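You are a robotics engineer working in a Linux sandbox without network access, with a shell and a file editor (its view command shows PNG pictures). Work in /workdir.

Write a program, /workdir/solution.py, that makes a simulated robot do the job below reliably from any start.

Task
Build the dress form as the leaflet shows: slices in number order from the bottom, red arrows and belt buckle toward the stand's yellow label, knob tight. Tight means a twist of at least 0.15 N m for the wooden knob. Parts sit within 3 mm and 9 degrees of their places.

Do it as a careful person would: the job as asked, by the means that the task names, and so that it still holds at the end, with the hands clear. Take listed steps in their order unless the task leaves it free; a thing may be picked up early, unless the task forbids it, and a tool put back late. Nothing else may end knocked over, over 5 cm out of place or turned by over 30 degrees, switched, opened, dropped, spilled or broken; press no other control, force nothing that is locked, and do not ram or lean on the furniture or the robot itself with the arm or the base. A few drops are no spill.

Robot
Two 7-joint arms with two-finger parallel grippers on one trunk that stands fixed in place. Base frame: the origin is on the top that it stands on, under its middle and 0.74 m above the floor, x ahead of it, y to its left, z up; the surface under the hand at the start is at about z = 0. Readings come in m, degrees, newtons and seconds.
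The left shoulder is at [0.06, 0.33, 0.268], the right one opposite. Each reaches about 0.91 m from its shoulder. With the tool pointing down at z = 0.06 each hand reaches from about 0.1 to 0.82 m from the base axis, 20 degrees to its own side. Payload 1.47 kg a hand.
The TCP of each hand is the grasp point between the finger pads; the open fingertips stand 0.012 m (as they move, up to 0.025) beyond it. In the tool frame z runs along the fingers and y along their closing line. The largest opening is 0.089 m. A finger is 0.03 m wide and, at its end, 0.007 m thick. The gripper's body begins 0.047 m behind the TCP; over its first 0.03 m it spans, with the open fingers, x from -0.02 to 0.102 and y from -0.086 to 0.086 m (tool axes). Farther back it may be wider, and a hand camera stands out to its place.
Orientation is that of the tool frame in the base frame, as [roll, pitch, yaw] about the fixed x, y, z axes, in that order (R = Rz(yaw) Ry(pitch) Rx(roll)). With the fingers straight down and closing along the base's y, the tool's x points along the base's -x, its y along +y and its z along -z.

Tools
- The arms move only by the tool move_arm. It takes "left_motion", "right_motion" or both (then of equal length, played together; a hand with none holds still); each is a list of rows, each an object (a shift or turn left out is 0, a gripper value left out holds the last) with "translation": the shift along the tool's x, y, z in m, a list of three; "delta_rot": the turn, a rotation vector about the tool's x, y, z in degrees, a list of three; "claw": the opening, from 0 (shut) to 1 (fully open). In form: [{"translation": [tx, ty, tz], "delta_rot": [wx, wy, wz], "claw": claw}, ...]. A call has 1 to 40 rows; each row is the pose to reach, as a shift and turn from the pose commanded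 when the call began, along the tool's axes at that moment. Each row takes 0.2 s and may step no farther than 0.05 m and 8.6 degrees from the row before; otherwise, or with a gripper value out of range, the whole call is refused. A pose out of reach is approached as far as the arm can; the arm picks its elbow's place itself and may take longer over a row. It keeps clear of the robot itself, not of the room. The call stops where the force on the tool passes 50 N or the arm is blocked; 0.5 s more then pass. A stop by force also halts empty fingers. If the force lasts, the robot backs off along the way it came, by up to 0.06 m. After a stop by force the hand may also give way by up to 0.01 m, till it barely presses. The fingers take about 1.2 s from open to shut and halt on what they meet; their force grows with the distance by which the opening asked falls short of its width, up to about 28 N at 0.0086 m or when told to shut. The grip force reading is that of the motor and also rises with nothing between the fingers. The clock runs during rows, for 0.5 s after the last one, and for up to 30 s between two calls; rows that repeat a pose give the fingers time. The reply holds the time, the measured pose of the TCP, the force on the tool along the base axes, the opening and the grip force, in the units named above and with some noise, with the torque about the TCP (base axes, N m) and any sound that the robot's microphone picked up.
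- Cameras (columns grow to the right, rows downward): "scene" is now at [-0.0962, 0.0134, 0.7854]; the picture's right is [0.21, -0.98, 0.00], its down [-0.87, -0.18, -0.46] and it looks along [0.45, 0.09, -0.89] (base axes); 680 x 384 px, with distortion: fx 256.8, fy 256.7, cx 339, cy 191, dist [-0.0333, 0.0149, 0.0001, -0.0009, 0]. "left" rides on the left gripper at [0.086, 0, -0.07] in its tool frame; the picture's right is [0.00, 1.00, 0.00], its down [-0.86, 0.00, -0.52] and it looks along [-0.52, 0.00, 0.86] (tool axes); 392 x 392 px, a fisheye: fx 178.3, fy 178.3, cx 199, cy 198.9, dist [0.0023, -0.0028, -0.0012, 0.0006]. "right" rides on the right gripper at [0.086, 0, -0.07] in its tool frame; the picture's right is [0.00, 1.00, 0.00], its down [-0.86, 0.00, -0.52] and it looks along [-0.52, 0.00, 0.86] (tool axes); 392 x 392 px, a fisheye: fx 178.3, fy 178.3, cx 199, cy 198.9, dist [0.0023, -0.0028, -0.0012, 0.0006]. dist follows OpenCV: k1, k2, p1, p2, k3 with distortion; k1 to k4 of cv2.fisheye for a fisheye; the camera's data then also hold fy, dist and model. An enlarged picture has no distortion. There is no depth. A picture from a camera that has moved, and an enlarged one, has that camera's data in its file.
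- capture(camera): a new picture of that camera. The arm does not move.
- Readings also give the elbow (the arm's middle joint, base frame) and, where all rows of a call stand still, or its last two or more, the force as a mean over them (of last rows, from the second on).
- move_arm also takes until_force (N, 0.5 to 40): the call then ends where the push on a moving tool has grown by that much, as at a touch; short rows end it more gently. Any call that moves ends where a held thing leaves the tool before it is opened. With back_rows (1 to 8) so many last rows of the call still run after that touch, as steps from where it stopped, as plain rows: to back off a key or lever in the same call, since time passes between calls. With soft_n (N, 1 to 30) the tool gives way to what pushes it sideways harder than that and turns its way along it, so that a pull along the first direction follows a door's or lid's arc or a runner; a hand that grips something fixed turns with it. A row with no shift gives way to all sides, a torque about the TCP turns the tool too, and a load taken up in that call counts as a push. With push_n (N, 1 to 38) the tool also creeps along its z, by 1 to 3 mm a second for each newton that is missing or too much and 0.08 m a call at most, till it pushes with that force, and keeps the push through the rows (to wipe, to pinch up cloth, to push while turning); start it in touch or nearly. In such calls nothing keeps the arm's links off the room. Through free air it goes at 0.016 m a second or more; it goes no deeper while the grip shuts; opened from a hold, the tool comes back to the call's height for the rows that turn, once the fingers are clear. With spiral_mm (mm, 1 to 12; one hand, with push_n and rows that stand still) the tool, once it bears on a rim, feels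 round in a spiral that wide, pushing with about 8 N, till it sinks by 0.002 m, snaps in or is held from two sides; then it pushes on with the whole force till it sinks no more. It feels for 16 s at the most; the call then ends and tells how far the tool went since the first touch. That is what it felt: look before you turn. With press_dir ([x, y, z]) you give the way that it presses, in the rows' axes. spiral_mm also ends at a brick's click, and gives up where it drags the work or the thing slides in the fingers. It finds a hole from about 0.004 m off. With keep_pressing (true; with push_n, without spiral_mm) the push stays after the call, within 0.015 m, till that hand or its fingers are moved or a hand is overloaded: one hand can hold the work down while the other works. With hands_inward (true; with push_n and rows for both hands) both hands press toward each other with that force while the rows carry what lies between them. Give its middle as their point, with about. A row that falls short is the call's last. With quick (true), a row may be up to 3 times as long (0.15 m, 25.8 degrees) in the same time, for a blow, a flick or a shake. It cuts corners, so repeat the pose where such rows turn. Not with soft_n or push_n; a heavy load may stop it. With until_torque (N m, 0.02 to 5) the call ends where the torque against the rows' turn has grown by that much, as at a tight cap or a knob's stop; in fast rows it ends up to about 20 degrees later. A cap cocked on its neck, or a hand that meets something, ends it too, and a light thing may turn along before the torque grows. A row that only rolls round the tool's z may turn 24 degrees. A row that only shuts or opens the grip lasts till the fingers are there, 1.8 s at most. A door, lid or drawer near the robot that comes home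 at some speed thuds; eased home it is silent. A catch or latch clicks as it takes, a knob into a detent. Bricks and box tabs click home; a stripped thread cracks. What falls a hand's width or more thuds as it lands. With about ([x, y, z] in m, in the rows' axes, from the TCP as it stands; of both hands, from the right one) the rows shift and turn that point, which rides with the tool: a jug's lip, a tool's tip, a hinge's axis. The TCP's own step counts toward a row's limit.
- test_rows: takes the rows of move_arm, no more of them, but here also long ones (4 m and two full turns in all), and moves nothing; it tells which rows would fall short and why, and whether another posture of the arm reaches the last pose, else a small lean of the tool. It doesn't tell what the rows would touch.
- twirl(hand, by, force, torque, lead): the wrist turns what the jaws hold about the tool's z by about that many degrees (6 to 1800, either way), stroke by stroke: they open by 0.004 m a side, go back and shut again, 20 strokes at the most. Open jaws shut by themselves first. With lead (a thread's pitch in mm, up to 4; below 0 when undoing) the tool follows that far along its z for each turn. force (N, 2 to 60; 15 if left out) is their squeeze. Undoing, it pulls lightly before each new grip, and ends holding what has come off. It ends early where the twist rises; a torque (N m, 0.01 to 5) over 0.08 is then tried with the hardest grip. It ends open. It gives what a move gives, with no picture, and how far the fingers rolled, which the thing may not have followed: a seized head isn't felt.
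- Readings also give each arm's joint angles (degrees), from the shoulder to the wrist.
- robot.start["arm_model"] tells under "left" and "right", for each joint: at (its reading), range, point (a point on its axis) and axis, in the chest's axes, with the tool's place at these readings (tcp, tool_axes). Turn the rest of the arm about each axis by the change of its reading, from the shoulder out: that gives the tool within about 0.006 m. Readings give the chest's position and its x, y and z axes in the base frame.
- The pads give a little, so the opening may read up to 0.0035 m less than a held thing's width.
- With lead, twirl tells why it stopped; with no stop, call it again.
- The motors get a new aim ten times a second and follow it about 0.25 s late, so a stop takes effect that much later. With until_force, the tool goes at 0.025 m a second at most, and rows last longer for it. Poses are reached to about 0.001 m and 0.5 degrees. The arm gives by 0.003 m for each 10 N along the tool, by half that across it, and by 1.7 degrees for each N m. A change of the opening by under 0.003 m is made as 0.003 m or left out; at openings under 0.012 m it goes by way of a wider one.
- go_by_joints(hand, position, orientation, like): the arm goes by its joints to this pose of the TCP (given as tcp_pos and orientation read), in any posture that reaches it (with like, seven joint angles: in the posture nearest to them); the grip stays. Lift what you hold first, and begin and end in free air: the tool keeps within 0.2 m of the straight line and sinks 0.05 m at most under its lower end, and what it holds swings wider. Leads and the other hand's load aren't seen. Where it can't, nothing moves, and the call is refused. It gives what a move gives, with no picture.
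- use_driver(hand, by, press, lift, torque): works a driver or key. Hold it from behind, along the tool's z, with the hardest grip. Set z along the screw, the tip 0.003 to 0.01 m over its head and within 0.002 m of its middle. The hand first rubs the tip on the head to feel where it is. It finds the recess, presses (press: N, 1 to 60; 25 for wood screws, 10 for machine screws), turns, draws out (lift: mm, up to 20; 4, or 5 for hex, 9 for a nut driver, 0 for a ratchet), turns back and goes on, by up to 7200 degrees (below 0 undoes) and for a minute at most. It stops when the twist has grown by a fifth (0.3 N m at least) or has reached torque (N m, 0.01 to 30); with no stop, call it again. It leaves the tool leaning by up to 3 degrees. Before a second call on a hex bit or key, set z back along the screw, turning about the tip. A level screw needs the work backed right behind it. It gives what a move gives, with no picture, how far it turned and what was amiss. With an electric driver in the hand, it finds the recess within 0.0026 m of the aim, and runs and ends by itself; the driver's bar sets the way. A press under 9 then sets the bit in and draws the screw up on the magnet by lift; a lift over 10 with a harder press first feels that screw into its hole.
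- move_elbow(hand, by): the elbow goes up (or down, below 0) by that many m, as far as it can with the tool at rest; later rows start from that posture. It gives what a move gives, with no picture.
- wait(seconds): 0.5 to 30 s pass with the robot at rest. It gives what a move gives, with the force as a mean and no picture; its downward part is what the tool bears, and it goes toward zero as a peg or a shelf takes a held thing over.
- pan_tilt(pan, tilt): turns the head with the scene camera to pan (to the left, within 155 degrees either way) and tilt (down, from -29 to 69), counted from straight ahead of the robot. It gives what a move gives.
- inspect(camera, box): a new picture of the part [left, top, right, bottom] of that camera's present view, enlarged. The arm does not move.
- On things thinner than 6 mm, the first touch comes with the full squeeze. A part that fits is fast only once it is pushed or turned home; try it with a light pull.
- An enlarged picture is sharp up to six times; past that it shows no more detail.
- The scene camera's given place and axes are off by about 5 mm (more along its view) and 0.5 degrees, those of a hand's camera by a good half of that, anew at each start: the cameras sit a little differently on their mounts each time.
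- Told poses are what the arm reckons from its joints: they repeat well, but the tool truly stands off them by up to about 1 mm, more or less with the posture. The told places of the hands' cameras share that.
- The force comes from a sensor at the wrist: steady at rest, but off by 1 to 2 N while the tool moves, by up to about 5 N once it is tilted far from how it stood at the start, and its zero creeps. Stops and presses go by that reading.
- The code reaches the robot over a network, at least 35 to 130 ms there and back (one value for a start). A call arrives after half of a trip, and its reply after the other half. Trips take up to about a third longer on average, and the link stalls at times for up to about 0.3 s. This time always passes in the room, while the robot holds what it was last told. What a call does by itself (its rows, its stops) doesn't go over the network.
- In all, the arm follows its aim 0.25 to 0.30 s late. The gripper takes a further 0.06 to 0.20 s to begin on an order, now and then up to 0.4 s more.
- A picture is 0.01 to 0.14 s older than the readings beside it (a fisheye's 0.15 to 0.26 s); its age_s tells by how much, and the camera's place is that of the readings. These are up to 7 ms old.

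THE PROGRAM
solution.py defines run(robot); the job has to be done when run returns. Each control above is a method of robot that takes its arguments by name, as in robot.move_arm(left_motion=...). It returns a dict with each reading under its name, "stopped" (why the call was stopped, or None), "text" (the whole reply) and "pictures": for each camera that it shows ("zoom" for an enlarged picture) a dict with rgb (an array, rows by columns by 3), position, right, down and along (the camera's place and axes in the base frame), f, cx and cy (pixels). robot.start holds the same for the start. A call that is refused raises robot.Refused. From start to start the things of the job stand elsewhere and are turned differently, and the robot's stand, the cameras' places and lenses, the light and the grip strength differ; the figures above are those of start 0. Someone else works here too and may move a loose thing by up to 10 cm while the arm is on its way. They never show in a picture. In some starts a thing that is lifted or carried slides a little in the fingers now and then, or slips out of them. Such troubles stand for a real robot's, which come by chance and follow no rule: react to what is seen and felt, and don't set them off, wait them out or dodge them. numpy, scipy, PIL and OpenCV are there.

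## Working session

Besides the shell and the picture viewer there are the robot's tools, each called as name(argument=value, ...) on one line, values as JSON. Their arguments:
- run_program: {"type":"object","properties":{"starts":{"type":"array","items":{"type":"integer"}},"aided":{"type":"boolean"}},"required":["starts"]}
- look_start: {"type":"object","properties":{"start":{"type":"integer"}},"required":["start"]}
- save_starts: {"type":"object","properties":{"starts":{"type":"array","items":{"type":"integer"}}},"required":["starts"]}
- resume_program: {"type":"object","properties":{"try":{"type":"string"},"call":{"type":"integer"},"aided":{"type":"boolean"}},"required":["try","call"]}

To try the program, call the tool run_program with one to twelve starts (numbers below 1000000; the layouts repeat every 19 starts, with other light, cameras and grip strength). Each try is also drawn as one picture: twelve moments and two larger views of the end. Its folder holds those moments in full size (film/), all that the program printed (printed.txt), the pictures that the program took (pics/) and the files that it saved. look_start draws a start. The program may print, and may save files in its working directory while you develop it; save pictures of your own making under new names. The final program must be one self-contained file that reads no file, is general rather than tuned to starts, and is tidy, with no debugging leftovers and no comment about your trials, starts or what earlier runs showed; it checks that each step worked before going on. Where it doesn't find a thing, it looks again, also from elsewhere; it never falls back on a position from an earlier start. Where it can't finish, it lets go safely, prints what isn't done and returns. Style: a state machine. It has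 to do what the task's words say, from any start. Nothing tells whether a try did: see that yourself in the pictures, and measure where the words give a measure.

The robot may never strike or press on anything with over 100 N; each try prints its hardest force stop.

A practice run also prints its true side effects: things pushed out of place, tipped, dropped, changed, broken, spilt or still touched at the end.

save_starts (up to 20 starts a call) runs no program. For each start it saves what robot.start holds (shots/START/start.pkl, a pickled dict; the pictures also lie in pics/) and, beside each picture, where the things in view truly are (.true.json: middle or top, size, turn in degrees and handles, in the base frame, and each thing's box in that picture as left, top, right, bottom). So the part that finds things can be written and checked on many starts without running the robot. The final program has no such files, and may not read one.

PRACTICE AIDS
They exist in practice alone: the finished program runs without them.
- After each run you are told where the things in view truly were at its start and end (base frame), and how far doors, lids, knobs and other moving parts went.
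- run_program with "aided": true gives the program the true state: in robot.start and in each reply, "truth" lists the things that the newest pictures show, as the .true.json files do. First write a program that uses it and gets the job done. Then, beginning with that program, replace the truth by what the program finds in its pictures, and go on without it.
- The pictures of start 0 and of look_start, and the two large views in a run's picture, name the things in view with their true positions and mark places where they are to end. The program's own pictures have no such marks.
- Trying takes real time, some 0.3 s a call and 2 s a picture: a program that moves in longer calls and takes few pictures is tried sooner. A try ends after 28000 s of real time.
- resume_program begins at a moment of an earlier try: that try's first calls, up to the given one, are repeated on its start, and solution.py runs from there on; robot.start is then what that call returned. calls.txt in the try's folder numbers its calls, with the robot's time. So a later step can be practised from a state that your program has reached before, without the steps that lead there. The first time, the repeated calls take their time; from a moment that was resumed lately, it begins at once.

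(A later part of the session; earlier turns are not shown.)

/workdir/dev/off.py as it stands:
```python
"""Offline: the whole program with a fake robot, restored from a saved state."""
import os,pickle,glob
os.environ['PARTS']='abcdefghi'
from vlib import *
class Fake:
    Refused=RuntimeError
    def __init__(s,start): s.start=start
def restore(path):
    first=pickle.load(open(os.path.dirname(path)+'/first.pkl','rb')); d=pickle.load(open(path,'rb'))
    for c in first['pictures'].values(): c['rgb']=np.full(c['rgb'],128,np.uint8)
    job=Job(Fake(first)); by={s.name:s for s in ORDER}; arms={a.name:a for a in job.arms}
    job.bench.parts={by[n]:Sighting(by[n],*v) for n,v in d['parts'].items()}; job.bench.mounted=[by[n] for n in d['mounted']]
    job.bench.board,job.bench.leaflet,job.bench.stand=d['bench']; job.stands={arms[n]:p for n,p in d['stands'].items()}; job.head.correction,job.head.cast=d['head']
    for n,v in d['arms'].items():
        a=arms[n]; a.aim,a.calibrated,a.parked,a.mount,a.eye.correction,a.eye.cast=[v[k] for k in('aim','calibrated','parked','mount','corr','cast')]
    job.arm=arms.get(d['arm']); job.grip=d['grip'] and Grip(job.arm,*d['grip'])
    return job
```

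run_program(starts=[40,43,45,47,49,52,54,56,57,60])

```text
start 40: the program ran to its end; ended at 1004 s after 491 calls; force stops 0; side effects: none; picture: runs/034_start40/film.png
truly, at the start (base frame, m): dress form stand middle [0.286, 0.07, 0.138], turned -90.0 degrees; hem slice middle [0.298, -0.055, 0.015], turned -81.0 degrees; thigh slice middle [0.393, 0.194, 0.015], turned -104.0 degrees; hip slice middle [0.299, -0.16, 0.015], turned -85.0 degrees; high hip slice middle [0.255, 0.42, 0.015], turned -1.0 degrees; waist slice middle [0.165, -0.025, 0.015], turned 166.0 degrees; rib slice middle [0.259, 0.301, 0.015], turned 102.0 degrees; low bust slice middle [0.387, -0.159, 0.015], turned -104.0 degrees; high bust slice middle [0.153, 0.085, 0.015], turned -33.0 degrees; chest slice middle [0.389, -0.056, 0.015], turned -72.0 degrees; shoulder slice middle [0.296, 0.195, 0.015], turned -97.0 degrees; miniature belt middle [0.401, 0.337, 0.012], turned 3.0 degrees; neck block middle [0.411, 0.407, 0.016], turned -14.0 degrees; miniature choker middle [0.294, -0.318, 0.005], turned 62.0 degrees; wooden knob middle [0.227, -0.147, 0.022], turned 113.0 degrees; dress form leaflet middle [0.555, 0.132, 0.133], turned -89.0 degrees
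truly, at the end (base frame, m): dress form stand middle [0.286, 0.07, 0.138], turned -90.0 degrees; hem slice middle [0.289, 0.071, 0.065], turned -90.0 degrees; thigh slice middle [0.289, 0.071, 0.083], turned -90.0 degrees; hip slice middle [0.289, 0.071, 0.101], turned -90.0 degrees; high hip slice middle [0.288, 0.07, 0.119], turned -90.0 degrees; waist slice middle [0.286, 0.071, 0.137], turned -90.0 degrees; rib slice middle [0.285, 0.071, 0.155], turned -90.0 degrees; low bust slice middle [0.283, 0.071, 0.173], turned -90.0 degrees; high bust slice middle [0.282, 0.071, 0.191], turned -90.0 degrees; chest slice middle [0.285, 0.07, 0.209], turned -90.0 degrees; shoulder slice middle [0.286, 0.071, 0.227], turned -90.0 degrees; miniature belt middle [0.286, 0.07, 0.134], turned -88.0 degrees; neck block middle [0.287, 0.071, 0.246], turned -90.0 degrees; miniature choker middle [0.287, 0.071, 0.24], turned 65.0 degrees; wooden knob middle [0.286, 0.07, 0.271], turned 109.0 degrees; wiring chart middle [0.4, -0.81, 0.172], turned -90.0 degrees
The dress form is built and its knob is tight.

start 43: the program ran to its end; ended at 939 s after 482 calls; force stops 0; side effects: none; picture: runs/034_start43/film.png
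truly, at the start (base frame, m): dress form stand middle [0.336, -0.08, 0.138], turned -90.0 degrees; hem slice middle [0.348, -0.205, 0.015], turned -81.0 degrees; thigh slice middle [0.443, 0.045, 0.015], turned -104.0 degrees; hip slice middle [0.349, -0.31, 0.015], turned -85.0 degrees; high hip slice middle [0.253, 0.151, 0.015], turned -72.0 degrees; waist slice middle [0.27, -0.416, 0.015], turned 177.0 degrees; rib slice middle [0.212, 0.015, 0.015], turned 73.0 degrees; low bust slice middle [0.437, -0.309, 0.015], turned -104.0 degrees; high bust slice middle [0.342, 0.15, 0.015], turned -85.0 degrees; chest slice middle [0.439, -0.205, 0.015], turned -72.0 degrees; shoulder slice middle [0.346, 0.045, 0.015], turned -97.0 degrees; miniature belt middle [0.44, 0.15, 0.012], turned -98.0 degrees; neck block middle [0.367, 0.278, 0.014], turned 75.0 degrees; miniature choker middle [0.303, -0.478, 0.005], turned 133.0 degrees; wooden knob middle [0.434, -0.407, 0.022], turned 78.0 degrees; dress form board middle [0.346, -0.08, 0.003], turned -90.0 degrees
truly, at the end (base frame, m): dress form stand middle [0.336, -0.081, 0.138], turned -90.0 degrees; hem slice middle [0.338, -0.081, 0.065], turned -90.0 degrees; thigh slice middle [0.338, -0.081, 0.083], turned -90.0 degrees; hip slice middle [0.339, -0.081, 0.101], turned -90.0 degrees; high hip slice middle [0.338, -0.081, 0.119], turned -91.0 degrees; waist slice middle [0.336, -0.08, 0.137], turned -90.0 degrees; rib slice middle [0.335, -0.081, 0.155], turned -90.0 degrees; low bust slice middle [0.332, -0.081, 0.173], turned -90.0 degrees; high bust slice middle [0.332, -0.081, 0.191], turned -91.0 degrees; chest slice middle [0.334, -0.081, 0.209], turned -90.0 degrees; shoulder slice middle [0.336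, -0.081, 0.227], turned -91.0 degrees; miniature belt middle [0.336, -0.08, 0.134], turned -90.0 degrees; neck block middle [0.336, -0.081, 0.246], turned 90.0 degrees; miniature choker middle [0.336, -0.08, 0.24], turned 135.0 degrees; wooden knob middle [0.336, -0.081, 0.271], turned 73.0 degrees; yellow small plug middle [0.209, -0.645, 0.006], turned -90.0 degrees
The dress form is built and its knob is tight.

start 45: the program ran to its end; ended at 1079 s after 560 calls; force stops 0; side effects: none; picture: runs/034_start45/film.png
truly, at the start (base frame, m): dress form stand middle [0.286, 0.07, 0.138], turned -90.0 degrees; hem slice middle [0.298, -0.055, 0.015], turned -81.0 degrees; thigh slice middle [0.376, 0.221, 0.015], turned 78.0 degrees; hip slice middle [0.299, -0.16, 0.015], turned -85.0 degrees; high hip slice middle [0.203, 0.301, 0.015], turned -72.0 degrees; waist slice middle [0.216, -0.102, 0.015], turned -47.0 degrees; rib slice middle [0.218, 0.191, 0.015], turned 59.0 degrees; low bust slice middle [0.39, -0.174, 0.015], turned -92.0 degrees; high bust slice middle [0.264, 0.404, 0.015], turned -91.0 degrees; chest slice middle [0.389, -0.056, 0.015], turned -72.0 degrees; shoulder slice middle [0.296, 0.195, 0.015], turned -97.0 degrees; miniature belt middle [0.413, 0.331, 0.012], turned 155.0 degrees; neck block middle [0.286, 0.333, 0.016], turned -107.0 degrees; miniature choker middle [0.388, -0.264, 0.011], turned -164.0 degrees; wooden knob middle [0.119, -0.183, 0.016], turned 127.0 degrees; dress form leaflet middle [0.546, -0.005, 0.133], turned -90.0 degrees
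truly, at the end (base frame, m): dress form stand middle [0.287, 0.07, 0.138], turned -90.0 degrees; hem slice middle [0.289, 0.07, 0.065], turned -89.0 degrees; thigh slice middle [0.29, 0.07, 0.083], turned -89.0 degrees; hip slice middle [0.29, 0.07, 0.101], turned -90.0 degrees; high hip slice middle [0.289, 0.07, 0.119], turned -90.0 degrees; waist slice middle [0.287, 0.07, 0.137], turned -90.0 degrees; rib slice middle [0.286, 0.069, 0.155], turned -91.0 degrees; low bust slice middle [0.283, 0.07, 0.173], turned -90.0 degrees; high bust slice middle [0.283, 0.07, 0.191], turned -90.0 degrees; chest slice middle [0.285, 0.07, 0.209], turned -90.0 degrees; shoulder slice middle [0.287, 0.069, 0.227], turned -90.0 degrees; miniature belt middle [0.287, 0.07, 0.134], turned -90.0 degrees; neck block middle [0.287, 0.07, 0.246], turned -90.0 degrees; miniature choker middle [0.287, 0.069, 0.24], turned -166.0 degrees; wooden knob middle [0.287, 0.07, 0.271], turned 125.0 degrees; wiring chart middle [0.4, -0.81, 0.172], turned -90.0 degrees
The dress form is built and its knob is tight.

start 47: the program ran to its end; ended at 1077 s after 562 calls; force stops 0; side effects: none; picture: runs/034_start47/film.png
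truly, at the start (base frame, m): dress form stand middle [0.336, -0.08, 0.138], turned -90.0 degrees; hem slice middle [0.348, -0.205, 0.015], turned -81.0 degrees; thigh slice middle [0.437, 0.077, 0.015], turned 95.0 degrees; hip slice middle [0.349, -0.31, 0.015], turned -85.0 degrees; high hip slice middle [0.231, 0.033, 0.015], turned 173.0 degrees; waist slice middle [0.209, -0.167, 0.015], turned 4.0 degrees; rib slice middle [0.232, -0.064, 0.015], turned -89.0 degrees; low bust slice middle [0.437, -0.309, 0.015], turned -104.0 degrees; high bust slice middle [0.342, 0.15, 0.015], turned -85.0 degrees; chest slice middle [0.439, -0.205, 0.015], turned -72.0 degrees; shoulder slice middle [0.346, 0.045, 0.015], turned -97.0 degrees; miniature belt middle [0.295, 0.253, 0.012], turned 86.0 degrees; neck block middle [0.494, 0.221, 0.014], turned 109.0 degrees; miniature choker middle [0.295, -0.418, 0.011], turned -101.0 degrees; wooden knob middle [0.128, -0.228, 0.016], turned 175.0 degrees; dress form board middle [0.346, -0.08, 0.003], turned -90.0 degrees
truly, at the end (base frame, m): dress form stand middle [0.336, -0.081, 0.138], turned -90.0 degrees; hem slice middle [0.338, -0.081, 0.065], turned -90.0 degrees; thigh slice middle [0.338, -0.081, 0.083], turned -90.0 degrees; hip slice middle [0.339, -0.081, 0.101], turned -90.0 degrees; high hip slice middle [0.338, -0.081, 0.119], turned -89.0 degrees; waist slice middle [0.336, -0.08, 0.137], turned -90.0 degrees; rib slice middle [0.335, -0.08, 0.155], turned -90.0 degrees; low bust slice middle [0.332, -0.081, 0.173], turned -90.0 degrees; high bust slice middle [0.332, -0.08, 0.191], turned -90.0 degrees; chest slice middle [0.334, -0.081, 0.209], turned -90.0 degrees; shoulder slice middle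 [0.336, -0.08, 0.227], turned -90.0 degrees; miniature belt middle [0.336, -0.08, 0.134], turned -91.0 degrees; neck block middle [0.336, -0.081, 0.246], turned 89.0 degrees; miniature choker middle [0.337, -0.081, 0.24], turned -96.0 degrees; wooden knob middle [0.336, -0.081, 0.271], turned -145.0 degrees; yellow small plug middle [0.209, -0.645, 0.006], turned -90.0 degrees
The dress form is built and its knob is tight.

start 49: the program ran to its end; ended at 1390 s after 638 calls; force stops 0; side effects: none; picture: runs/034_start49/film.png
truly, at the start (base frame, m): dress form stand middle [0.286, -0.03, 0.138], turned -90.0 degrees; hem slice middle [0.298, -0.155, 0.015], turned -81.0 degrees; thigh slice middle [0.393, 0.095, 0.015], turned -104.0 degrees; hip slice middle [0.299, -0.26, 0.015], turned -85.0 degrees; high hip slice middle [0.228, 0.219, 0.015], turned -78.0 degrees; waist slice middle [0.266, -0.373, 0.015], turned 21.0 degrees; rib slice middle [0.17, 0.067, 0.015], turned -125.0 degrees; low bust slice middle [0.387, -0.259, 0.015], turned -104.0 degrees; high bust slice middle [0.308, 0.237, 0.015], turned -91.0 degrees; chest slice middle [0.389, -0.155, 0.015], turned -72.0 degrees; shoulder slice middle [0.296, 0.095, 0.015], turned -97.0 degrees; miniature belt middle [0.401, 0.21, 0.012], turned -89.0 degrees; neck block middle [0.435, 0.314, 0.016], turned 158.0 degrees; miniature choker middle [0.037, -0.226, 0.005], turned 155.0 degrees; wooden knob middle [0.115, -0.151, 0.016], turned -5.0 degrees; dress form leaflet middle [0.565, 0.007, 0.133], turned -87.0 degrees
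truly, at the end (base frame, m): dress form stand middle [0.286, -0.03, 0.138], turned -90.0 degrees; hem slice middle [0.288, -0.029, 0.065], turned -90.0 degrees; thigh slice middle [0.288, -0.03, 0.083], turned -90.0 degrees; hip slice middle [0.289, -0.03, 0.101], turned -91.0 degrees; high hip slice middle [0.288, -0.03, 0.119], turned -90.0 degrees; waist slice middle [0.286, -0.03, 0.137], turned -91.0 degrees; rib slice middle [0.285, -0.03, 0.154], turned -90.0 degrees; low bust slice middle [0.282, -0.03, 0.172], turned -90.0 degrees; high bust slice middle [0.282, -0.03, 0.19], turned -91.0 degrees; chest slice middle [0.284, -0.03, 0.208], turned -90.0 degrees; shoulder slice middle [0.286, -0.03, 0.226], turned -91.0 degrees; miniature belt middle [0.285, -0.03, 0.134], turned -90.0 degrees; neck block middle [0.285, -0.029, 0.245], turned 90.0 degrees; miniature choker middle [0.037, -0.226, 0.005], turned 155.0 degrees; wooden knob middle [0.115, -0.151, 0.016], turned -5.0 degrees; yellow wide plug middle [0.161, -0.655, 0.006], turned -90.0 degrees
Not done: choker, knob, tightening the knob; there is no room to take choker.

start 52: the program ran to its end; ended at 1034 s after 526 calls; force stops 0; side effects: none; picture: runs/034_start52/film.png
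truly, at the start (base frame, m): dress form stand middle [0.336, 0.02, 0.138], turned -90.0 degrees; hem slice middle [0.348, -0.105, 0.015], turned -81.0 degrees; thigh slice middle [0.443, 0.145, 0.015], turned -104.0 degrees; hip slice middle [0.349, -0.21, 0.015], turned -85.0 degrees; high hip slice middle [0.258, 0.22, 0.015], turned 101.0 degrees; waist slice middle [0.266, -0.148, 0.015], turned 42.0 degrees; rib slice middle [0.208, 0.106, 0.015], turned -58.0 degrees; low bust slice middle [0.437, -0.209, 0.015], turned -104.0 degrees; high bust slice middle [0.342, 0.25, 0.015], turned -85.0 degrees; chest slice middle [0.439, -0.105, 0.015], turned -72.0 degrees; shoulder slice middle [0.346, 0.145, 0.015], turned -97.0 degrees; miniature belt middle [0.432, 0.29, 0.012], turned -99.0 degrees; neck block middle [0.315, 0.367, 0.016], turned 77.0 degrees; miniature choker middle [0.426, -0.378, 0.005], turned -147.0 degrees; wooden knob middle [0.098, -0.188, 0.016], turned -13.0 degrees; dress form board middle [0.346, 0.02, 0.003], turned -90.0 degrees
truly, at the end (base frame, m): dress form stand middle [0.336, 0.019, 0.138], turned -90.0 degrees; hem slice middle [0.338, 0.019, 0.065], turned -90.0 degrees; thigh slice middle [0.339, 0.019, 0.083], turned -90.0 degrees; hip slice middle [0.339, 0.019, 0.101], turned -90.0 degrees; high hip slice middle [0.338, 0.02, 0.119], turned -90.0 degrees; waist slice middle [0.336, 0.019, 0.137], turned -90.0 degrees; rib slice middle [0.335, 0.019, 0.155], turned -90.0 degrees; low bust slice middle [0.332, 0.019, 0.173], turned -90.0 degrees; high bust slice middle [0.332, 0.019, 0.191], turned -90.0 degrees; chest slice middle [0.334, 0.019, 0.209], turned -90.0 degrees; shoulder slice middle [0.336, 0.019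, 0.227], turned -91.0 degrees; miniature belt middle [0.335, 0.018, 0.134], turned -89.0 degrees; neck block middle [0.336, 0.019, 0.246], turned 89.0 degrees; miniature choker middle [0.337, 0.02, 0.24], turned -153.0 degrees; wooden knob middle [0.336, 0.019, 0.271], turned -14.0 degrees; white small plug middle [0.211, -0.659, 0.006], turned -90.0 degrees
The dress form is built and its knob is tight.

start 54: the program ran to its end; ended at 1053 s after 539 calls; force stops 0; side effects: none; picture: runs/034_start54/film.png
truly, at the start (base frame, m): dress form stand middle [0.336, -0.03, 0.138], turned -90.0 degrees; hem slice middle [0.348, -0.155, 0.015], turned -81.0 degrees; thigh slice middle [0.443, 0.095, 0.015], turned -104.0 degrees; hip slice middle [0.349, -0.26, 0.015], turned -85.0 degrees; high hip slice middle [0.216, 0.201, 0.015], turned -173.0 degrees; waist slice middle [0.201, -0.196, 0.014], turned 148.0 degrees; rib slice middle [0.25, 0.095, 0.015], turned -81.0 degrees; low bust slice middle [0.437, -0.259, 0.015], turned -104.0 degrees; high bust slice middle [0.342, 0.2, 0.015], turned -85.0 degrees; chest slice middle [0.439, -0.155, 0.015], turned -72.0 degrees; shoulder slice middle [0.346, 0.095, 0.015], turned -97.0 degrees; miniature belt middle [0.464, 0.291, 0.012], turned 95.0 degrees; neck block middle [0.307, 0.275, 0.016], turned -75.0 degrees; miniature choker middle [0.402, -0.428, 0.005], turned -32.0 degrees; wooden knob middle [0.29, -0.421, 0.016], turned 51.0 degrees; dress form leaflet middle [0.602, -0.04, 0.133], turned -92.0 degrees
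truly, at the end (base frame, m): dress form stand middle [0.337, -0.03, 0.138], turned -90.0 degrees; hem slice middle [0.339, -0.03, 0.065], turned -90.0 degrees; thigh slice middle [0.339, -0.03, 0.083], turned -90.0 degrees; hip slice middle [0.34, -0.03, 0.101], turned -90.0 degrees; high hip slice middle [0.339, -0.03, 0.119], turned -90.0 degrees; waist slice middle [0.337, -0.03, 0.137], turned -90.0 degrees; rib slice middle [0.336, -0.03, 0.155], turned -90.0 degrees; low bust slice middle [0.333, -0.03, 0.173], turned -90.0 degrees; high bust slice middle [0.332, -0.03, 0.191], turned -91.0 degrees; chest slice middle [0.335, -0.03, 0.209], turned -90.0 degrees; shoulder slice middle [0.337, -0.03, 0.227], turned -91.0 degrees; miniature belt middle [0.337, -0.03, 0.134], turned -91.0 degrees; neck block middle [0.337, -0.03, 0.246], turned -90.0 degrees; miniature choker middle [0.337, -0.031, 0.24], turned -31.0 degrees; wooden knob middle [0.337, -0.03, 0.271], turned 47.0 degrees; yellow wide plug middle [0.211, -0.655, 0.006], turned -90.0 degrees
The dress form is built and its knob is tight.

start 56: the program ran to its end; ended at 1478 s after 909 calls; force stops 0; side effects: form knob on the floor; picture: runs/034_start56/film.png
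truly, at the start (base frame, m): dress form stand middle [0.336, -0.03, 0.138], turned -90.0 degrees; hem slice middle [0.348, -0.155, 0.015], turned -81.0 degrees; thigh slice middle [0.443, 0.095, 0.015], turned -104.0 degrees; hip slice middle [0.349, -0.26, 0.015], turned -85.0 degrees; high hip slice middle [0.426, 0.306, 0.015], turned -28.0 degrees; waist slice middle [0.155, -0.186, 0.009], turned 145.0 degrees; rib slice middle [0.246, 0.205, 0.015], turned 60.0 degrees; low bust slice middle [0.437, -0.259, 0.015], turned -104.0 degrees; high bust slice middle [0.342, 0.2, 0.015], turned -85.0 degrees; chest slice middle [0.439, -0.155, 0.015], turned -72.0 degrees; shoulder slice middle [0.346, 0.095, 0.015], turned -97.0 degrees; miniature belt middle [0.44, 0.2, 0.012], turned -98.0 degrees; neck block middle [0.322, 0.283, 0.016], turned -17.0 degrees; miniature choker middle [0.194, -0.079, 0.008], turned -55.0 degrees; wooden knob middle [0.39, -0.348, 0.022], turned -7.0 degrees; dress form leaflet middle [0.611, 0.071, 0.133], turned -90.0 degrees
truly, at the end (base frame, m): dress form stand middle [0.336, -0.03, 0.138], turned -90.0 degrees; hem slice middle [0.339, -0.03, 0.065], turned -90.0 degrees; thigh slice middle [0.339, -0.029, 0.083], turned -89.0 degrees; hip slice middle [0.34, -0.03, 0.101], turned -90.0 degrees; high hip slice middle [0.339, -0.03, 0.119], turned -90.0 degrees; waist slice middle [0.337, -0.03, 0.137], turned -90.0 degrees; rib slice middle [0.336, -0.029, 0.154], turned -90.0 degrees; low bust slice middle [0.333, -0.03, 0.172], turned -90.0 degrees; high bust slice middle [0.333, -0.03, 0.19], turned -90.0 degrees; chest slice middle [0.335, -0.03, 0.208], turned -90.0 degrees; shoulder slice middle [0.336, -0.03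, 0.226], turned -89.0 degrees; miniature belt middle [0.335, -0.031, 0.134], turned -91.0 degrees; neck block middle [0.336, -0.03, 0.245], turned -90.0 degrees; miniature choker middle [0.336, -0.029, 0.24], turned -54.0 degrees; wooden knob middle [-0.233, 0.14, -0.726], turned 12.0 degrees; yellow wide plug middle [0.211, -0.655, 0.006], turned -90.0 degrees
Not done: knob, tightening the knob; knob is not on the stand.

start 57: the program ran to its end; ended at 904 s after 455 calls; force stops 0; side effects: none; picture: runs/034_start57/film.png
truly, at the start (base frame, m): dress form stand middle [0.286, 0.07, 0.138], turned -90.0 degrees; hem slice middle [0.298, -0.055, 0.015], turned -81.0 degrees; thigh slice middle [0.393, 0.195, 0.015], turned -104.0 degrees; hip slice middle [0.299, -0.16, 0.015], turned -85.0 degrees; high hip slice middle [0.203, 0.301, 0.015], turned -72.0 degrees; waist slice middle [0.176, 0.027, 0.015], turned 36.0 degrees; rib slice middle [0.247, 0.431, 0.013], turned 176.0 degrees; low bust slice middle [0.389, -0.181, 0.015], turned 67.0 degrees; high bust slice middle [0.166, 0.18, 0.015], turned 99.0 degrees; chest slice middle [0.389, -0.055, 0.015], turned -72.0 degrees; shoulder slice middle [0.296, 0.195, 0.015], turned -97.0 degrees; miniature belt middle [0.3, 0.347, 0.012], turned 161.0 degrees; neck block middle [0.43, 0.4, 0.016], turned 42.0 degrees; miniature choker middle [0.21, -0.247, 0.011], turned 163.0 degrees; wooden knob middle [0.128, -0.081, 0.016], turned 34.0 degrees; dress form leaflet middle [0.551, 0.08, 0.133], turned -91.0 degrees
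truly, at the end (base frame, m): dress form stand middle [0.286, 0.071, 0.138], turned -91.0 degrees; hem slice middle [0.288, 0.071, 0.065], turned -91.0 degrees; thigh slice middle [0.288, 0.07, 0.083], turned -91.0 degrees; hip slice middle [0.289, 0.071, 0.101], turned -91.0 degrees; high hip slice middle [0.288, 0.071, 0.119], turned -91.0 degrees; waist slice middle [0.286, 0.071, 0.137], turned -91.0 degrees; rib slice middle [0.285, 0.071, 0.155], turned -91.0 degrees; low bust slice middle [0.282, 0.071, 0.173], turned -91.0 degrees; high bust slice middle [0.282, 0.071, 0.191], turned -91.0 degrees; chest slice middle [0.284, 0.071, 0.209], turned -90.0 degrees; shoulder slice middle [0.286, 0.071, 0.227], turned -91.0 degrees; miniature belt middle [0.286, 0.071, 0.134], turned -91.0 degrees; neck block middle [0.286, 0.071, 0.246], turned 89.0 degrees; miniature choker middle [0.285, 0.071, 0.24], turned 161.0 degrees; wooden knob middle [0.286, 0.071, 0.271], turned 31.0 degrees; wiring chart middle [0.4, -0.81, 0.172], turned -90.0 degrees
The dress form is built and its knob is tight.

start 60: the program ran to its end; ended at 1304 s after 701 calls; force stops 0; side effects: none; picture: runs/034_start60/film.png
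truly, at the start (base frame, m): dress form stand middle [0.336, -0.08, 0.138], turned -90.0 degrees; hem slice middle [0.348, -0.205, 0.015], turned -81.0 degrees; thigh slice middle [0.443, 0.045, 0.015], turned -104.0 degrees; hip slice middle [0.333, -0.331, 0.015], turned 100.0 degrees; high hip slice middle [0.211, 0.173, 0.015], turned 120.0 degrees; waist slice middle [0.132, -0.219, 0.009], turned -15.0 degrees; rib slice middle [0.216, 0.029, 0.015], turned -30.0 degrees; low bust slice middle [0.437, -0.309, 0.015], turned -104.0 degrees; high bust slice middle [0.342, 0.15, 0.015], turned -85.0 degrees; chest slice middle [0.439, -0.205, 0.015], turned -72.0 degrees; shoulder slice middle [0.346, 0.045, 0.015], turned -97.0 degrees; miniature belt middle [0.489, 0.193, 0.011], turned -82.0 degrees; neck block middle [0.411, 0.227, 0.016], turned -66.0 degrees; miniature choker middle [0.355, -0.414, 0.011], turned -102.0 degrees; wooden knob middle [0.225, -0.253, 0.022], turned 6.0 degrees; dress form board middle [0.346, -0.08, 0.003], turned -90.0 degrees
truly, at the end (base frame, m): dress form stand middle [0.335, -0.081, 0.138], turned -90.0 degrees; hem slice middle [0.337, -0.081, 0.065], turned -91.0 degrees; thigh slice middle [0.337, -0.081, 0.083], turned -91.0 degrees; hip slice middle [0.338, -0.081, 0.101], turned -91.0 degrees; high hip slice middle [0.337, -0.081, 0.119], turned -91.0 degrees; waist slice middle [0.335, -0.08, 0.137], turned -90.0 degrees; rib slice middle [0.334, -0.08, 0.155], turned -91.0 degrees; low bust slice middle [0.331, -0.081, 0.173], turned -91.0 degrees; high bust slice middle [0.331, -0.081, 0.191], turned -90.0 degrees; chest slice middle [0.333, -0.08, 0.209], turned -90.0 degrees; shoulder slice middle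 [0.335, -0.08, 0.227], turned -91.0 degrees; miniature belt middle [0.334, -0.08, 0.134], turned -91.0 degrees; neck block middle [0.335, -0.08, 0.246], turned -91.0 degrees; miniature choker middle [0.336, -0.081, 0.24], turned -100.0 degrees; wooden knob middle [0.335, -0.081, 0.271], turned -2.0 degrees; yellow small plug middle [0.209, -0.645, 0.006], turned -90.0 degrees
The dress form is built and its knob is tight.
```

```bash
cd /workdir; cat dev/p3.py; tail -n 150 runs/034_start49/calls.txt | awk '{printf "%s:%s:%s ", $1,$2,substr($4,1,4)}' | cut -c1-2200; echo; ls runs/034_start49/pics | tail -4; ls runs/034_start56/film
```

```text
from off import *
import time,sys,json
base=restore('/workdir/runs/019_start13/state_15.pkl')
def truth(s):
    T={}
    for f in glob.glob(f'/workdir/shots/{s}/pics/*.true.json'):
        d=json.load(open(f))
        for t in (d if isinstance(d,list) else d['things']): T[t['name']]=t
    return T
for s in map(int,sys.argv[1:]):
    T=truth(s); job=base; b=job.bench; b.mounted=[]; b.parts={}
    c=T['dress form stand']['centre']; b.stand=level((c[0],c[1],0.006),-90); b.board=level((c[0]+0.01,c[1],0),-90)
    l=T.get('dress form leaflet',{'centre':(c[0]+0.26,c[1])})['centre']; b.leaflet=level((l[0]-0.0965,l[1],0),-90)
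    for n,sh in NAMES.items():
        if n in T:
            t=T[n]; P=level(t['centre'],t['yaw'])@frame(rotation=turn('x',t['tilt'] if t['tilt']>45 else 0))@frame(-sh.middle); b.parts[sh]=Sighting(sh,P,1)
    out=[]; t0=time.time()
    for a in job.arms: a.parked=True
    for shape in ORDER:
        if shape in b.parts:
            p=b.parts[shape].pose; txt=shape.name.replace('slice ','')+':'
            for stage in range(3):
                g=job.planner.grip_for(p)
                if not g: txt+='NONE'; break
                txt+=f"{g.arm.name[0]}{round((180-tilt_of(g.tool))*-np.sign(g.tool[2,0]))}"
                for a in job.arms: a.parked=a is not g.arm
                g.arm.aim=g.tool
                if job.planner.mounting_path(g,b.stand,0.3): break
                w=job.planner.resting_path(g,True) or job.planner.resting_path(g,False); p=w[1]; txt+='>'; b.parts[shape].pose=p
            del b.parts[shape]
        else: txt=shape.name+':?'
        out.append(txt); b.mounted.append(shape)
    print(s,' '.join(out),round(time.time()-t0),flush=True)
489:890.3:go_b 490:892.9:move 491:893.0:insp 492:896.0:move 493:897.2:go_b 494:900.2:move 495:900.3:insp 496:928.2:move 497:929.2:move 498:930.4:move 499:932.2:move 500:935.6:go_b 501:936.7:pan_ 502:936.8:insp 503:936.9:insp 504:937.0:insp 505:937.1:insp 506:937.2:insp 507:937.3:insp 508:937.4:insp 509:937.6:insp 510:937.7:insp 511:937.8:insp 512:941.9:go_b 513:945.3:move 514:945.4:insp 515:973.5:move 516:974.8:move 517:976.0:move 518:976.1:insp 519:978.5:move 520:979.5:go_b 521:982.1:move 522:982.2:insp 523:985.2:move 524:986.4:go_b 525:989.4:move 526:989.5:insp 527:1020.3:move 528:1021.5:move 529:1022.8:move 530:1022.9:insp 531:1025.1:move 532:1026.6:go_b 533:1029.2:move 534:1029.3:insp 535:1032.2:move 536:1033.4:go_b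 537:1036.4:move 538:1036.6:insp 539:1064.2:move 540:1065.4:move 541:1066.6:move 542:1066.7:insp 543:1068.9:move 544:1070.4:go_b 545:1073.0:move 546:1073.1:insp 547:1076.0:move 548:1077.2:go_b 549:1080.2:move 550:1080.3:insp 551:1107.5:move 552:1108.7:move 553:1110.0:move 554:1111.8:move 555:1115.1:go_b 556:1116.2:pan_ 557:1116.3:insp 558:1116.4:insp 559:1116.5:insp 560:1116.6:insp 561:1116.8:insp 562:1116.9:insp 563:1117.0:insp 564:1117.1:insp 565:1117.2:insp 566:1117.3:insp 567:1121.7:go_b 568:1125.1:move 569:1125.2:insp 570:1128.1:move 571:1129.6:go_b 572:1132.5:move 573:1132.5:insp 574:1159.1:move 575:1160.4:move 576:1161.6:move 577:1161.7:insp 578:1163.9:move 579:1165.2:go_b 580:1167.8:move 581:1168.0:insp 582:1195.5:move 583:1196.7:move 584:1198.0:move 585:1198.1:insp 586:1200.2:move 587:1201.2:go_b 588:1203.8:move 589:1204.0:insp 590:1232.6:move 591:1233.9:move 592:1235.1:move 593:1235.2:insp 594:1237.0:move 595:1237.1:insp 596:1266.4:move 597:1267.6:move 598:1268.8:move 599:1270.7:move 600:1272.9:go_b 601:1274.0:pan_ 602:1274.1:insp 603:1274.2:insp 604:1274.3:insp 605:1274.5:insp 606:1274.6:insp 607:1274.7:insp 608:1274.8:insp 609:1274.9:insp 610:1275.1:insp 611:1275.2:insp 612:1279.4:go_b 613:1282.0:move 614:1282.2:insp 615:1308.9:move 616:1310.1:move 617:1311.3:move 618:1311.4:insp 619:1313.7:move 620:1314.7:go_b 621:1317.3:move 622:1317.4:insp 623:1343.6:move 624:1344.8:move 625:1346.0:move 626:1346.1:insp 627:1348.1:move 628:1348.2:ins

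694_zoom.json
694_zoom.png
699_zoom.json
699_zoom.png
00_0s.png
01_52s.png
02_94s.png
03_153s.png
04_242s.png
05_374s.png
06_516s.png
07_710s.png
08_878s.png
09_1081s.png
10_1266s.png
11_1478s.png
```

```bash
cd /workdir; sed -n 430,560p runs/034_start56/calls.txt | awk '{printf "%s:%s:%s ", $1,$2,substr($4,1,4)}'; echo; ls runs/034_start56/pics | awk -F_ '$1>440 && $1<600' | grep png | tr '\n' ' ' | sed 's/_zoom.png//g'
```

```text
430:736.3:move 431:737.1:move 432:739.0:move 433:740.6:move 434:742.5:move 435:744.3:move 436:747.2:go_b 437:748.3:pan_ 438:748.4:insp 439:748.5:insp 440:748.5:insp 441:748.6:insp 442:748.8:insp 443:748.9:insp 444:749.0:insp 445:749.1:insp 446:749.2:insp 447:749.3:insp 448:755.5:move 449:755.6:insp 450:757.1:move 451:757.2:insp 452:758.7:move 453:761.5:move 454:763.8:move 455:765.8:move 456:767.0:move 457:768.4:move 458:769.4:move 459:771.1:move 460:772.5:move 461:774.3:move 462:776.2:move 463:778.3:go_b 464:779.4:pan_ 465:779.4:insp 466:779.5:insp 467:779.6:insp 468:779.7:insp 469:779.8:insp 470:779.9:insp 471:780.0:insp 472:780.1:insp 473:780.2:insp 474:780.4:insp 475:785.7:move 476:785.8:insp 477:787.4:move 478:787.6:insp 479:789.0:move 480:791.9:move 481:794.1:move 482:796.2:move 483:797.4:move 484:798.9:move 485:801.2:move 486:802.8:move 487:804.2:move 488:804.3:insp 489:805.6:move 490:806.8:move 491:808.1:move 492:811.1:move 493:812.4:move 494:814.0:move 495:815.7:move 496:816.8:move 497:818.2:move 498:818.3:insp 499:819.5:move 500:821.7:go_b 501:824.4:move 502:824.5:insp 503:827.0:move 504:829.8:go_b 505:832.2:move 506:832.3:insp 507:833.8:move 508:836.6:move 509:839.0:move 510:840.5:move 511:841.5:move 512:842.9:move 513:845.0:move 514:848.0:move 515:849.5:move 516:849.6:insp 517:850.9:move 518:852.1:move 519:853.3:move 520:856.4:move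 521:858.5:move 522:859.3:move 523:860.6:move 524:861.4:move 525:863.5:move 526:864.8:move 527:865.8:move 528:867.2:move 529:867.3:insp 530:868.2:move 531:871.4:go_b 532:875.2:move 533:877.9:move 534:879.1:move 535:879.2:insp 536:884.3:move 537:886.5:go_b 538:890.1:go_b 539:893.4:move 540:893.5:insp 541:895.0:move 542:897.6:move 543:899.9:move 544:901.3:move 545:902.4:move 546:903.8:move 547:906.2:move 548:907.6:move 549:909.0:move 550:909.1:insp 551:910.5:move 552:911.7:move 553:912.9:move 554:915.2:move 555:916.0:move 556:917.9:move 557:919.1:move 558:920.2:move 559:921.6:move 560:921.7:insp 
447 449 459 471 477 491 492 493 494 495 496 497 498 499 500 502 504 518 519 520 521 522 523 524 525 526 527 529 531 542 552 556 561 571 584 591 596 
```

```bash
cd /workdir; ls; wc -l src/*.py; md5sum solution.py final_034.py; cat src/e_room.py
```

```text
build.py
dev
final_034.py
pics
runs
shots
solution.py
src
src_019
src_021
src_024
src_031
src_034
start0
view
  109 src/a_head.py
  114 src/b_shapes.py
  122 src/c_view.py
  172 src/d_find.py
  170 src/e_room.py
  229 src/f_arm.py
  118 src/g_bench.py
  230 src/h_grips.py
  514 src/i_job.py
 1778 total
14a59ec78709884c48260d851368411d  solution.py
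14a59ec78709884c48260d851368411d  final_034.py
# ---------------------------------------------------------------------------------- keeping clear

OPEN = 0.089
FINGER_HALF_WIDTH = 0.015
TRAVEL_HEIGHT = 0.38
LESS_CAUTION = 0.3


def fingertip(opening):
    """How far the fingertips stand beyond the TCP; they advance as they close."""
    return np.interp(opening, [0.025, 0.04, 0.055, 0.07, OPEN], [0.0248, 0.0238, 0.0217, 0.018, 0.012])


def hand_balls(*openings):
    """Balls (x, y, z, radius) in the tool frame that outline the hand at these openings."""
    balls = [(0.094, 0, -0.084, 0.018), (0.06, 0, -0.11, 0.012), (-0.044, 0, -0.103, 0.02),
             (0, 0, -0.15, 0.045), (0, 0, -0.19, 0.05), (0, 0, -0.25, 0.055), (-0.057, 0, -0.085, 0),
             (-0.02, 0, -0.047, 0), (-0.005, 0, -0.047, 0), (0.01, 0, -0.047, 0), (0.03, 0, -0.047, 0)]
    for side in (-1, 1):
        balls += [(0.101, side * 0.013, -0.0665, 0.002), (0.113, side * 0.013, -0.087, 0.002),
                  (-0.057, side * 0.018, -0.085, 0), (-0.057, side * 0.018, -0.122, 0),
                  (0.005, side * 0.024, -0.075, 0.03), (0.003, side * 0.02, -0.115, 0.037)]
        for opening in openings:
            tip, inner = fingertip(opening), opening / 2
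            balls += [(x, side * (inner + y), tip - z, 0.0005) for y in (0, 0.007)
                      for x in (-FINGER_HALF_WIDTH, 0, FINGER_HALF_WIDTH) for z in (0, 0.015, 0.03)]
            balls += [(0, side * (inner + 0.007), tip - 0.019, 0.009),
                      (0, side * (inner + 0.01), tip - 0.046, 0.015),
                      (0, side * (inner + 0.031), tip - 0.075, 0.015)]
    return np.array(balls, float)


class Room:
    """What the arms must not touch: upright prisms with rounded ends, and convex solids."""

    def __init__(self):
        self.prisms = []
        self.solids = []
        self.add_solid([(UP, (0, 0, 0))])
        self.add_prism((0, 0), 0.055, 0.05)
        self.add_prism((-0.01, 0), 0.045, 1.0)
        for y in (-0.33, 0.33):
            self.add_prism((0.06, y), 0.083, 0.085)
            self.add_prism((0.06, y), 0.055, 0.2)
            self.add_prism((0.06, y), 0.105, 0.36, bottom=0.19)
        self.own_prisms = len(self.prisms)

    def add_prism(self, middle, radius, top, bottom=-1.0, yaw=0.0, half_length=0.0):
        along = np.radians(yaw)
        self.prisms.append((*middle[:2], np.cos(along), np.sin(along), half_length, radius, bottom, top))

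    def add_solid(self, faces):
        """Each face is an outward normal and a point on the face."""
        normals = np.array([np.divide(normal, norm(normal)) for normal, _ in faces])
        self.solids.append((normals, (normals * [point for _, point in faces]).sum(1)))

    def add_part(self, shape, pose, margin, headroom):
        body = carry(pose, shape.body)
        yaw = np.degrees(np.arctan2(pose[1, 0], pose[0, 0]))
        length, width = np.ptp(body @ turn("z", yaw), axis=0)[:2]
        if on_its_side(pose) and not shape.on_edge(pose):
            width = length = norm(shape.size[1:])
        self.add_prism(carry(pose, shape.middle), width / 2 + margin, body[:, 2].max() + headroom,
                       yaw=yaw, half_length=max(length - width, 0) / 2)

    def gap(self, points, radii, berth=0.0):
        """The smallest gap left by balls with these middles (..., balls, 3).

        `berth` is kept in addition from all but the robot's own body, which the robot avoids by itself.
        """
        x, y, cos, sin, half_length, radius, bottom, top = np.array(self.prisms).T
        dx, dy, z = points[..., 0, None] - x, points[..., 1, None] - y, points[..., 2, None]
        beside = np.hypot(np.maximum(abs(dx * cos + dy * sin) - half_length, 0), dy * cos - dx * sin) - radius
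        beyond = np.maximum(z - top, bottom - z)
        gaps = np.where((beside > 0) & (beyond > 0), np.hypot(beside, beyond), np.maximum(beside, beyond))
        gaps[..., self.own_prisms:] -= berth
        gaps = gaps.min(-1)
        for normals, offsets in self.solids:
            gaps = np.minimum(gaps, (points @ normals.T - offsets).max(-1))
        return (gaps - radii).min(-1)

    def hand_gap(self, path, balls):
        """The smallest gap that the hand leaves on its way along the poses."""
        return self.gap(np.array([carry(pose, balls[:, :3]) for pose in stations(path, 0.015, 5)]), balls[:, 3]).min()


class Chain:
    """The kinematics of one arm, for many postures at once."""

    FOREARM = np.linspace(0.32, 0, 9)
    LINK_RADII = np.array([0.09, *np.linspace(0.07, 0.06, 9)])

    def __init__(self, model, chest):
        self.rest = np.array(model["at"])
        self.low, self.high = np.array(model["range"]).T
        self.points = carry(chest, model["point"])
        axes = np.array(model["axis"]) @ chest[:3, :3].T
        self.axes = axes / norm(axes, axis=1)[:, None]
        self.tool = chest @ frame(model["tcp"], Rotation.from_matrix(np.transpose(model["tool_axes"])).as_matrix())
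        self.shoulder = self.points[0]
        self.side = np.sign(self.shoulder[1])
        self.skew = np.array([np.cross(np.eye(3), axis) for axis in self.axes])

    def forward(self, postures):
        """The tool's pose, and a point and the axis of each joint."""
        turned = np.radians(postures - self.rest)[..., None, None]
        joints = np.eye(3) + np.sin(turned) * self.skew + (1 - np.cos(turned)) * (self.skew @ self.skew)
        moved = np.tile(np.eye(4), (len(postures), 1, 1))
        points, axes = np.zeros((2, len(postures), 7, 3))
        for j in range(7):
            points[:, j] = moved[:, :3, :3] @ self.points[j] + moved[:, :3, 3]
            axes[:, j] = moved[:, :3, :3] @ self.axes[j]
            moved[:, :3, :3] = moved[:, :3, :3] @ joints[:, j]
            moved[:, :3, 3] = points[:, j] - moved[:, :3, :3] @ self.points[j]
        return moved @ self.tool, points, axes

    def solve(self, pose, postures):
        """The postures nearest to the given ones that reach the pose, and which of them do."""
        for _ in range(25):
            tools, points, axes = self.forward(postures)
            miss = np.hstack([pose[:3, 3] - tools[:, :3, 3], 0.25 * rotation_vector(pose @ inv(tools))])
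            if abs(miss).max() < 2e-4:
                break
            slopes = np.concatenate([np.cross(axes, tools[:, None, :3, 3] - points), 0.25 * axes], 2)
            square = slopes.transpose(0, 2, 1) @ slopes + 1e-4 * np.eye(6)
            step = (slopes @ np.linalg.solve(square, miss[..., None]))[..., 0]
            postures = postures + np.degrees(step) / np.maximum(1, abs(step).max(1) / 0.4)[:, None]
        return postures, norm(miss, axis=1) < 1e-3

    def bearing(self, position):
        """The direction of a place as seen from the shoulder."""
        return np.degrees(np.arctan2(position[1] - self.shoulder[1], position[0] - self.shoulder[0]))

    def postures(self, pose):
        bearing = -self.side * self.bearing(carry(pose, (0, 0, -0.15)))
        heading = -self.side * np.degrees(np.arctan2(pose[1, 0], pose[0, 0]))
        seeds = [(bearing + swivel, lift, -0.7 * swivel, 110, 0, 80, wrap(bearing - heading))
                 for swivel in range(-75, 76, 15) for lift in (-30, 30)]
        postures, reached = self.solve(pose, np.array(seeds, float))
        postures[:, ::2] = wrap(postures[:, ::2])
        return postures[reached]

    def slack(self, postures):
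        """Degrees left to the nearest joint limit or to a stretched wrist."""
        to_limit = np.minimum(postures - self.low, self.high - postures).min(-1)
        return np.minimum(to_limit, postures[..., 5])

    def links(self, postures):
        """Middles of balls along the elbow and forearm; LINK_RADII are their radii."""
        _, points, axes = self.forward(postures)
        forearm = -self.side * axes[:, 4]
        return np.stack([points[:, 3]] + [points[:, 4] - back * forearm for back in self.FOREARM], 1)

    def rate(self, postures, path, room, caution=1.0):
        """How well each posture can follow the path of poses from its first one; -inf if it cannot.

        Plans are made with full caution, so that they still hold with less when things turn out a little different.
        """
        slack, gap, elbow = np.full((3, len(postures)), np.inf)
        for pose in stations(path, 0.07, 20):
            postures, reached = self.solve(pose, postures)
            links = self.links(postures)
            slack = np.minimum(slack, np.where(reached, self.slack(postures), -1))
            gap = np.minimum(gap, room.gap(links, self.LINK_RADII, 0.03))
            elbow = np.minimum(elbow, links[:, 0, 2])
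        score = elbow + 0.006 * np.minimum(slack, 25) + np.minimum(gap, 0.03)
        clear = (slack > 6 * caution) & (gap > 0.012 * (caution - 1)) & (elbow > 0.3 + 0.08 * caution)
        return np.where(clear, score, -np.inf)
```

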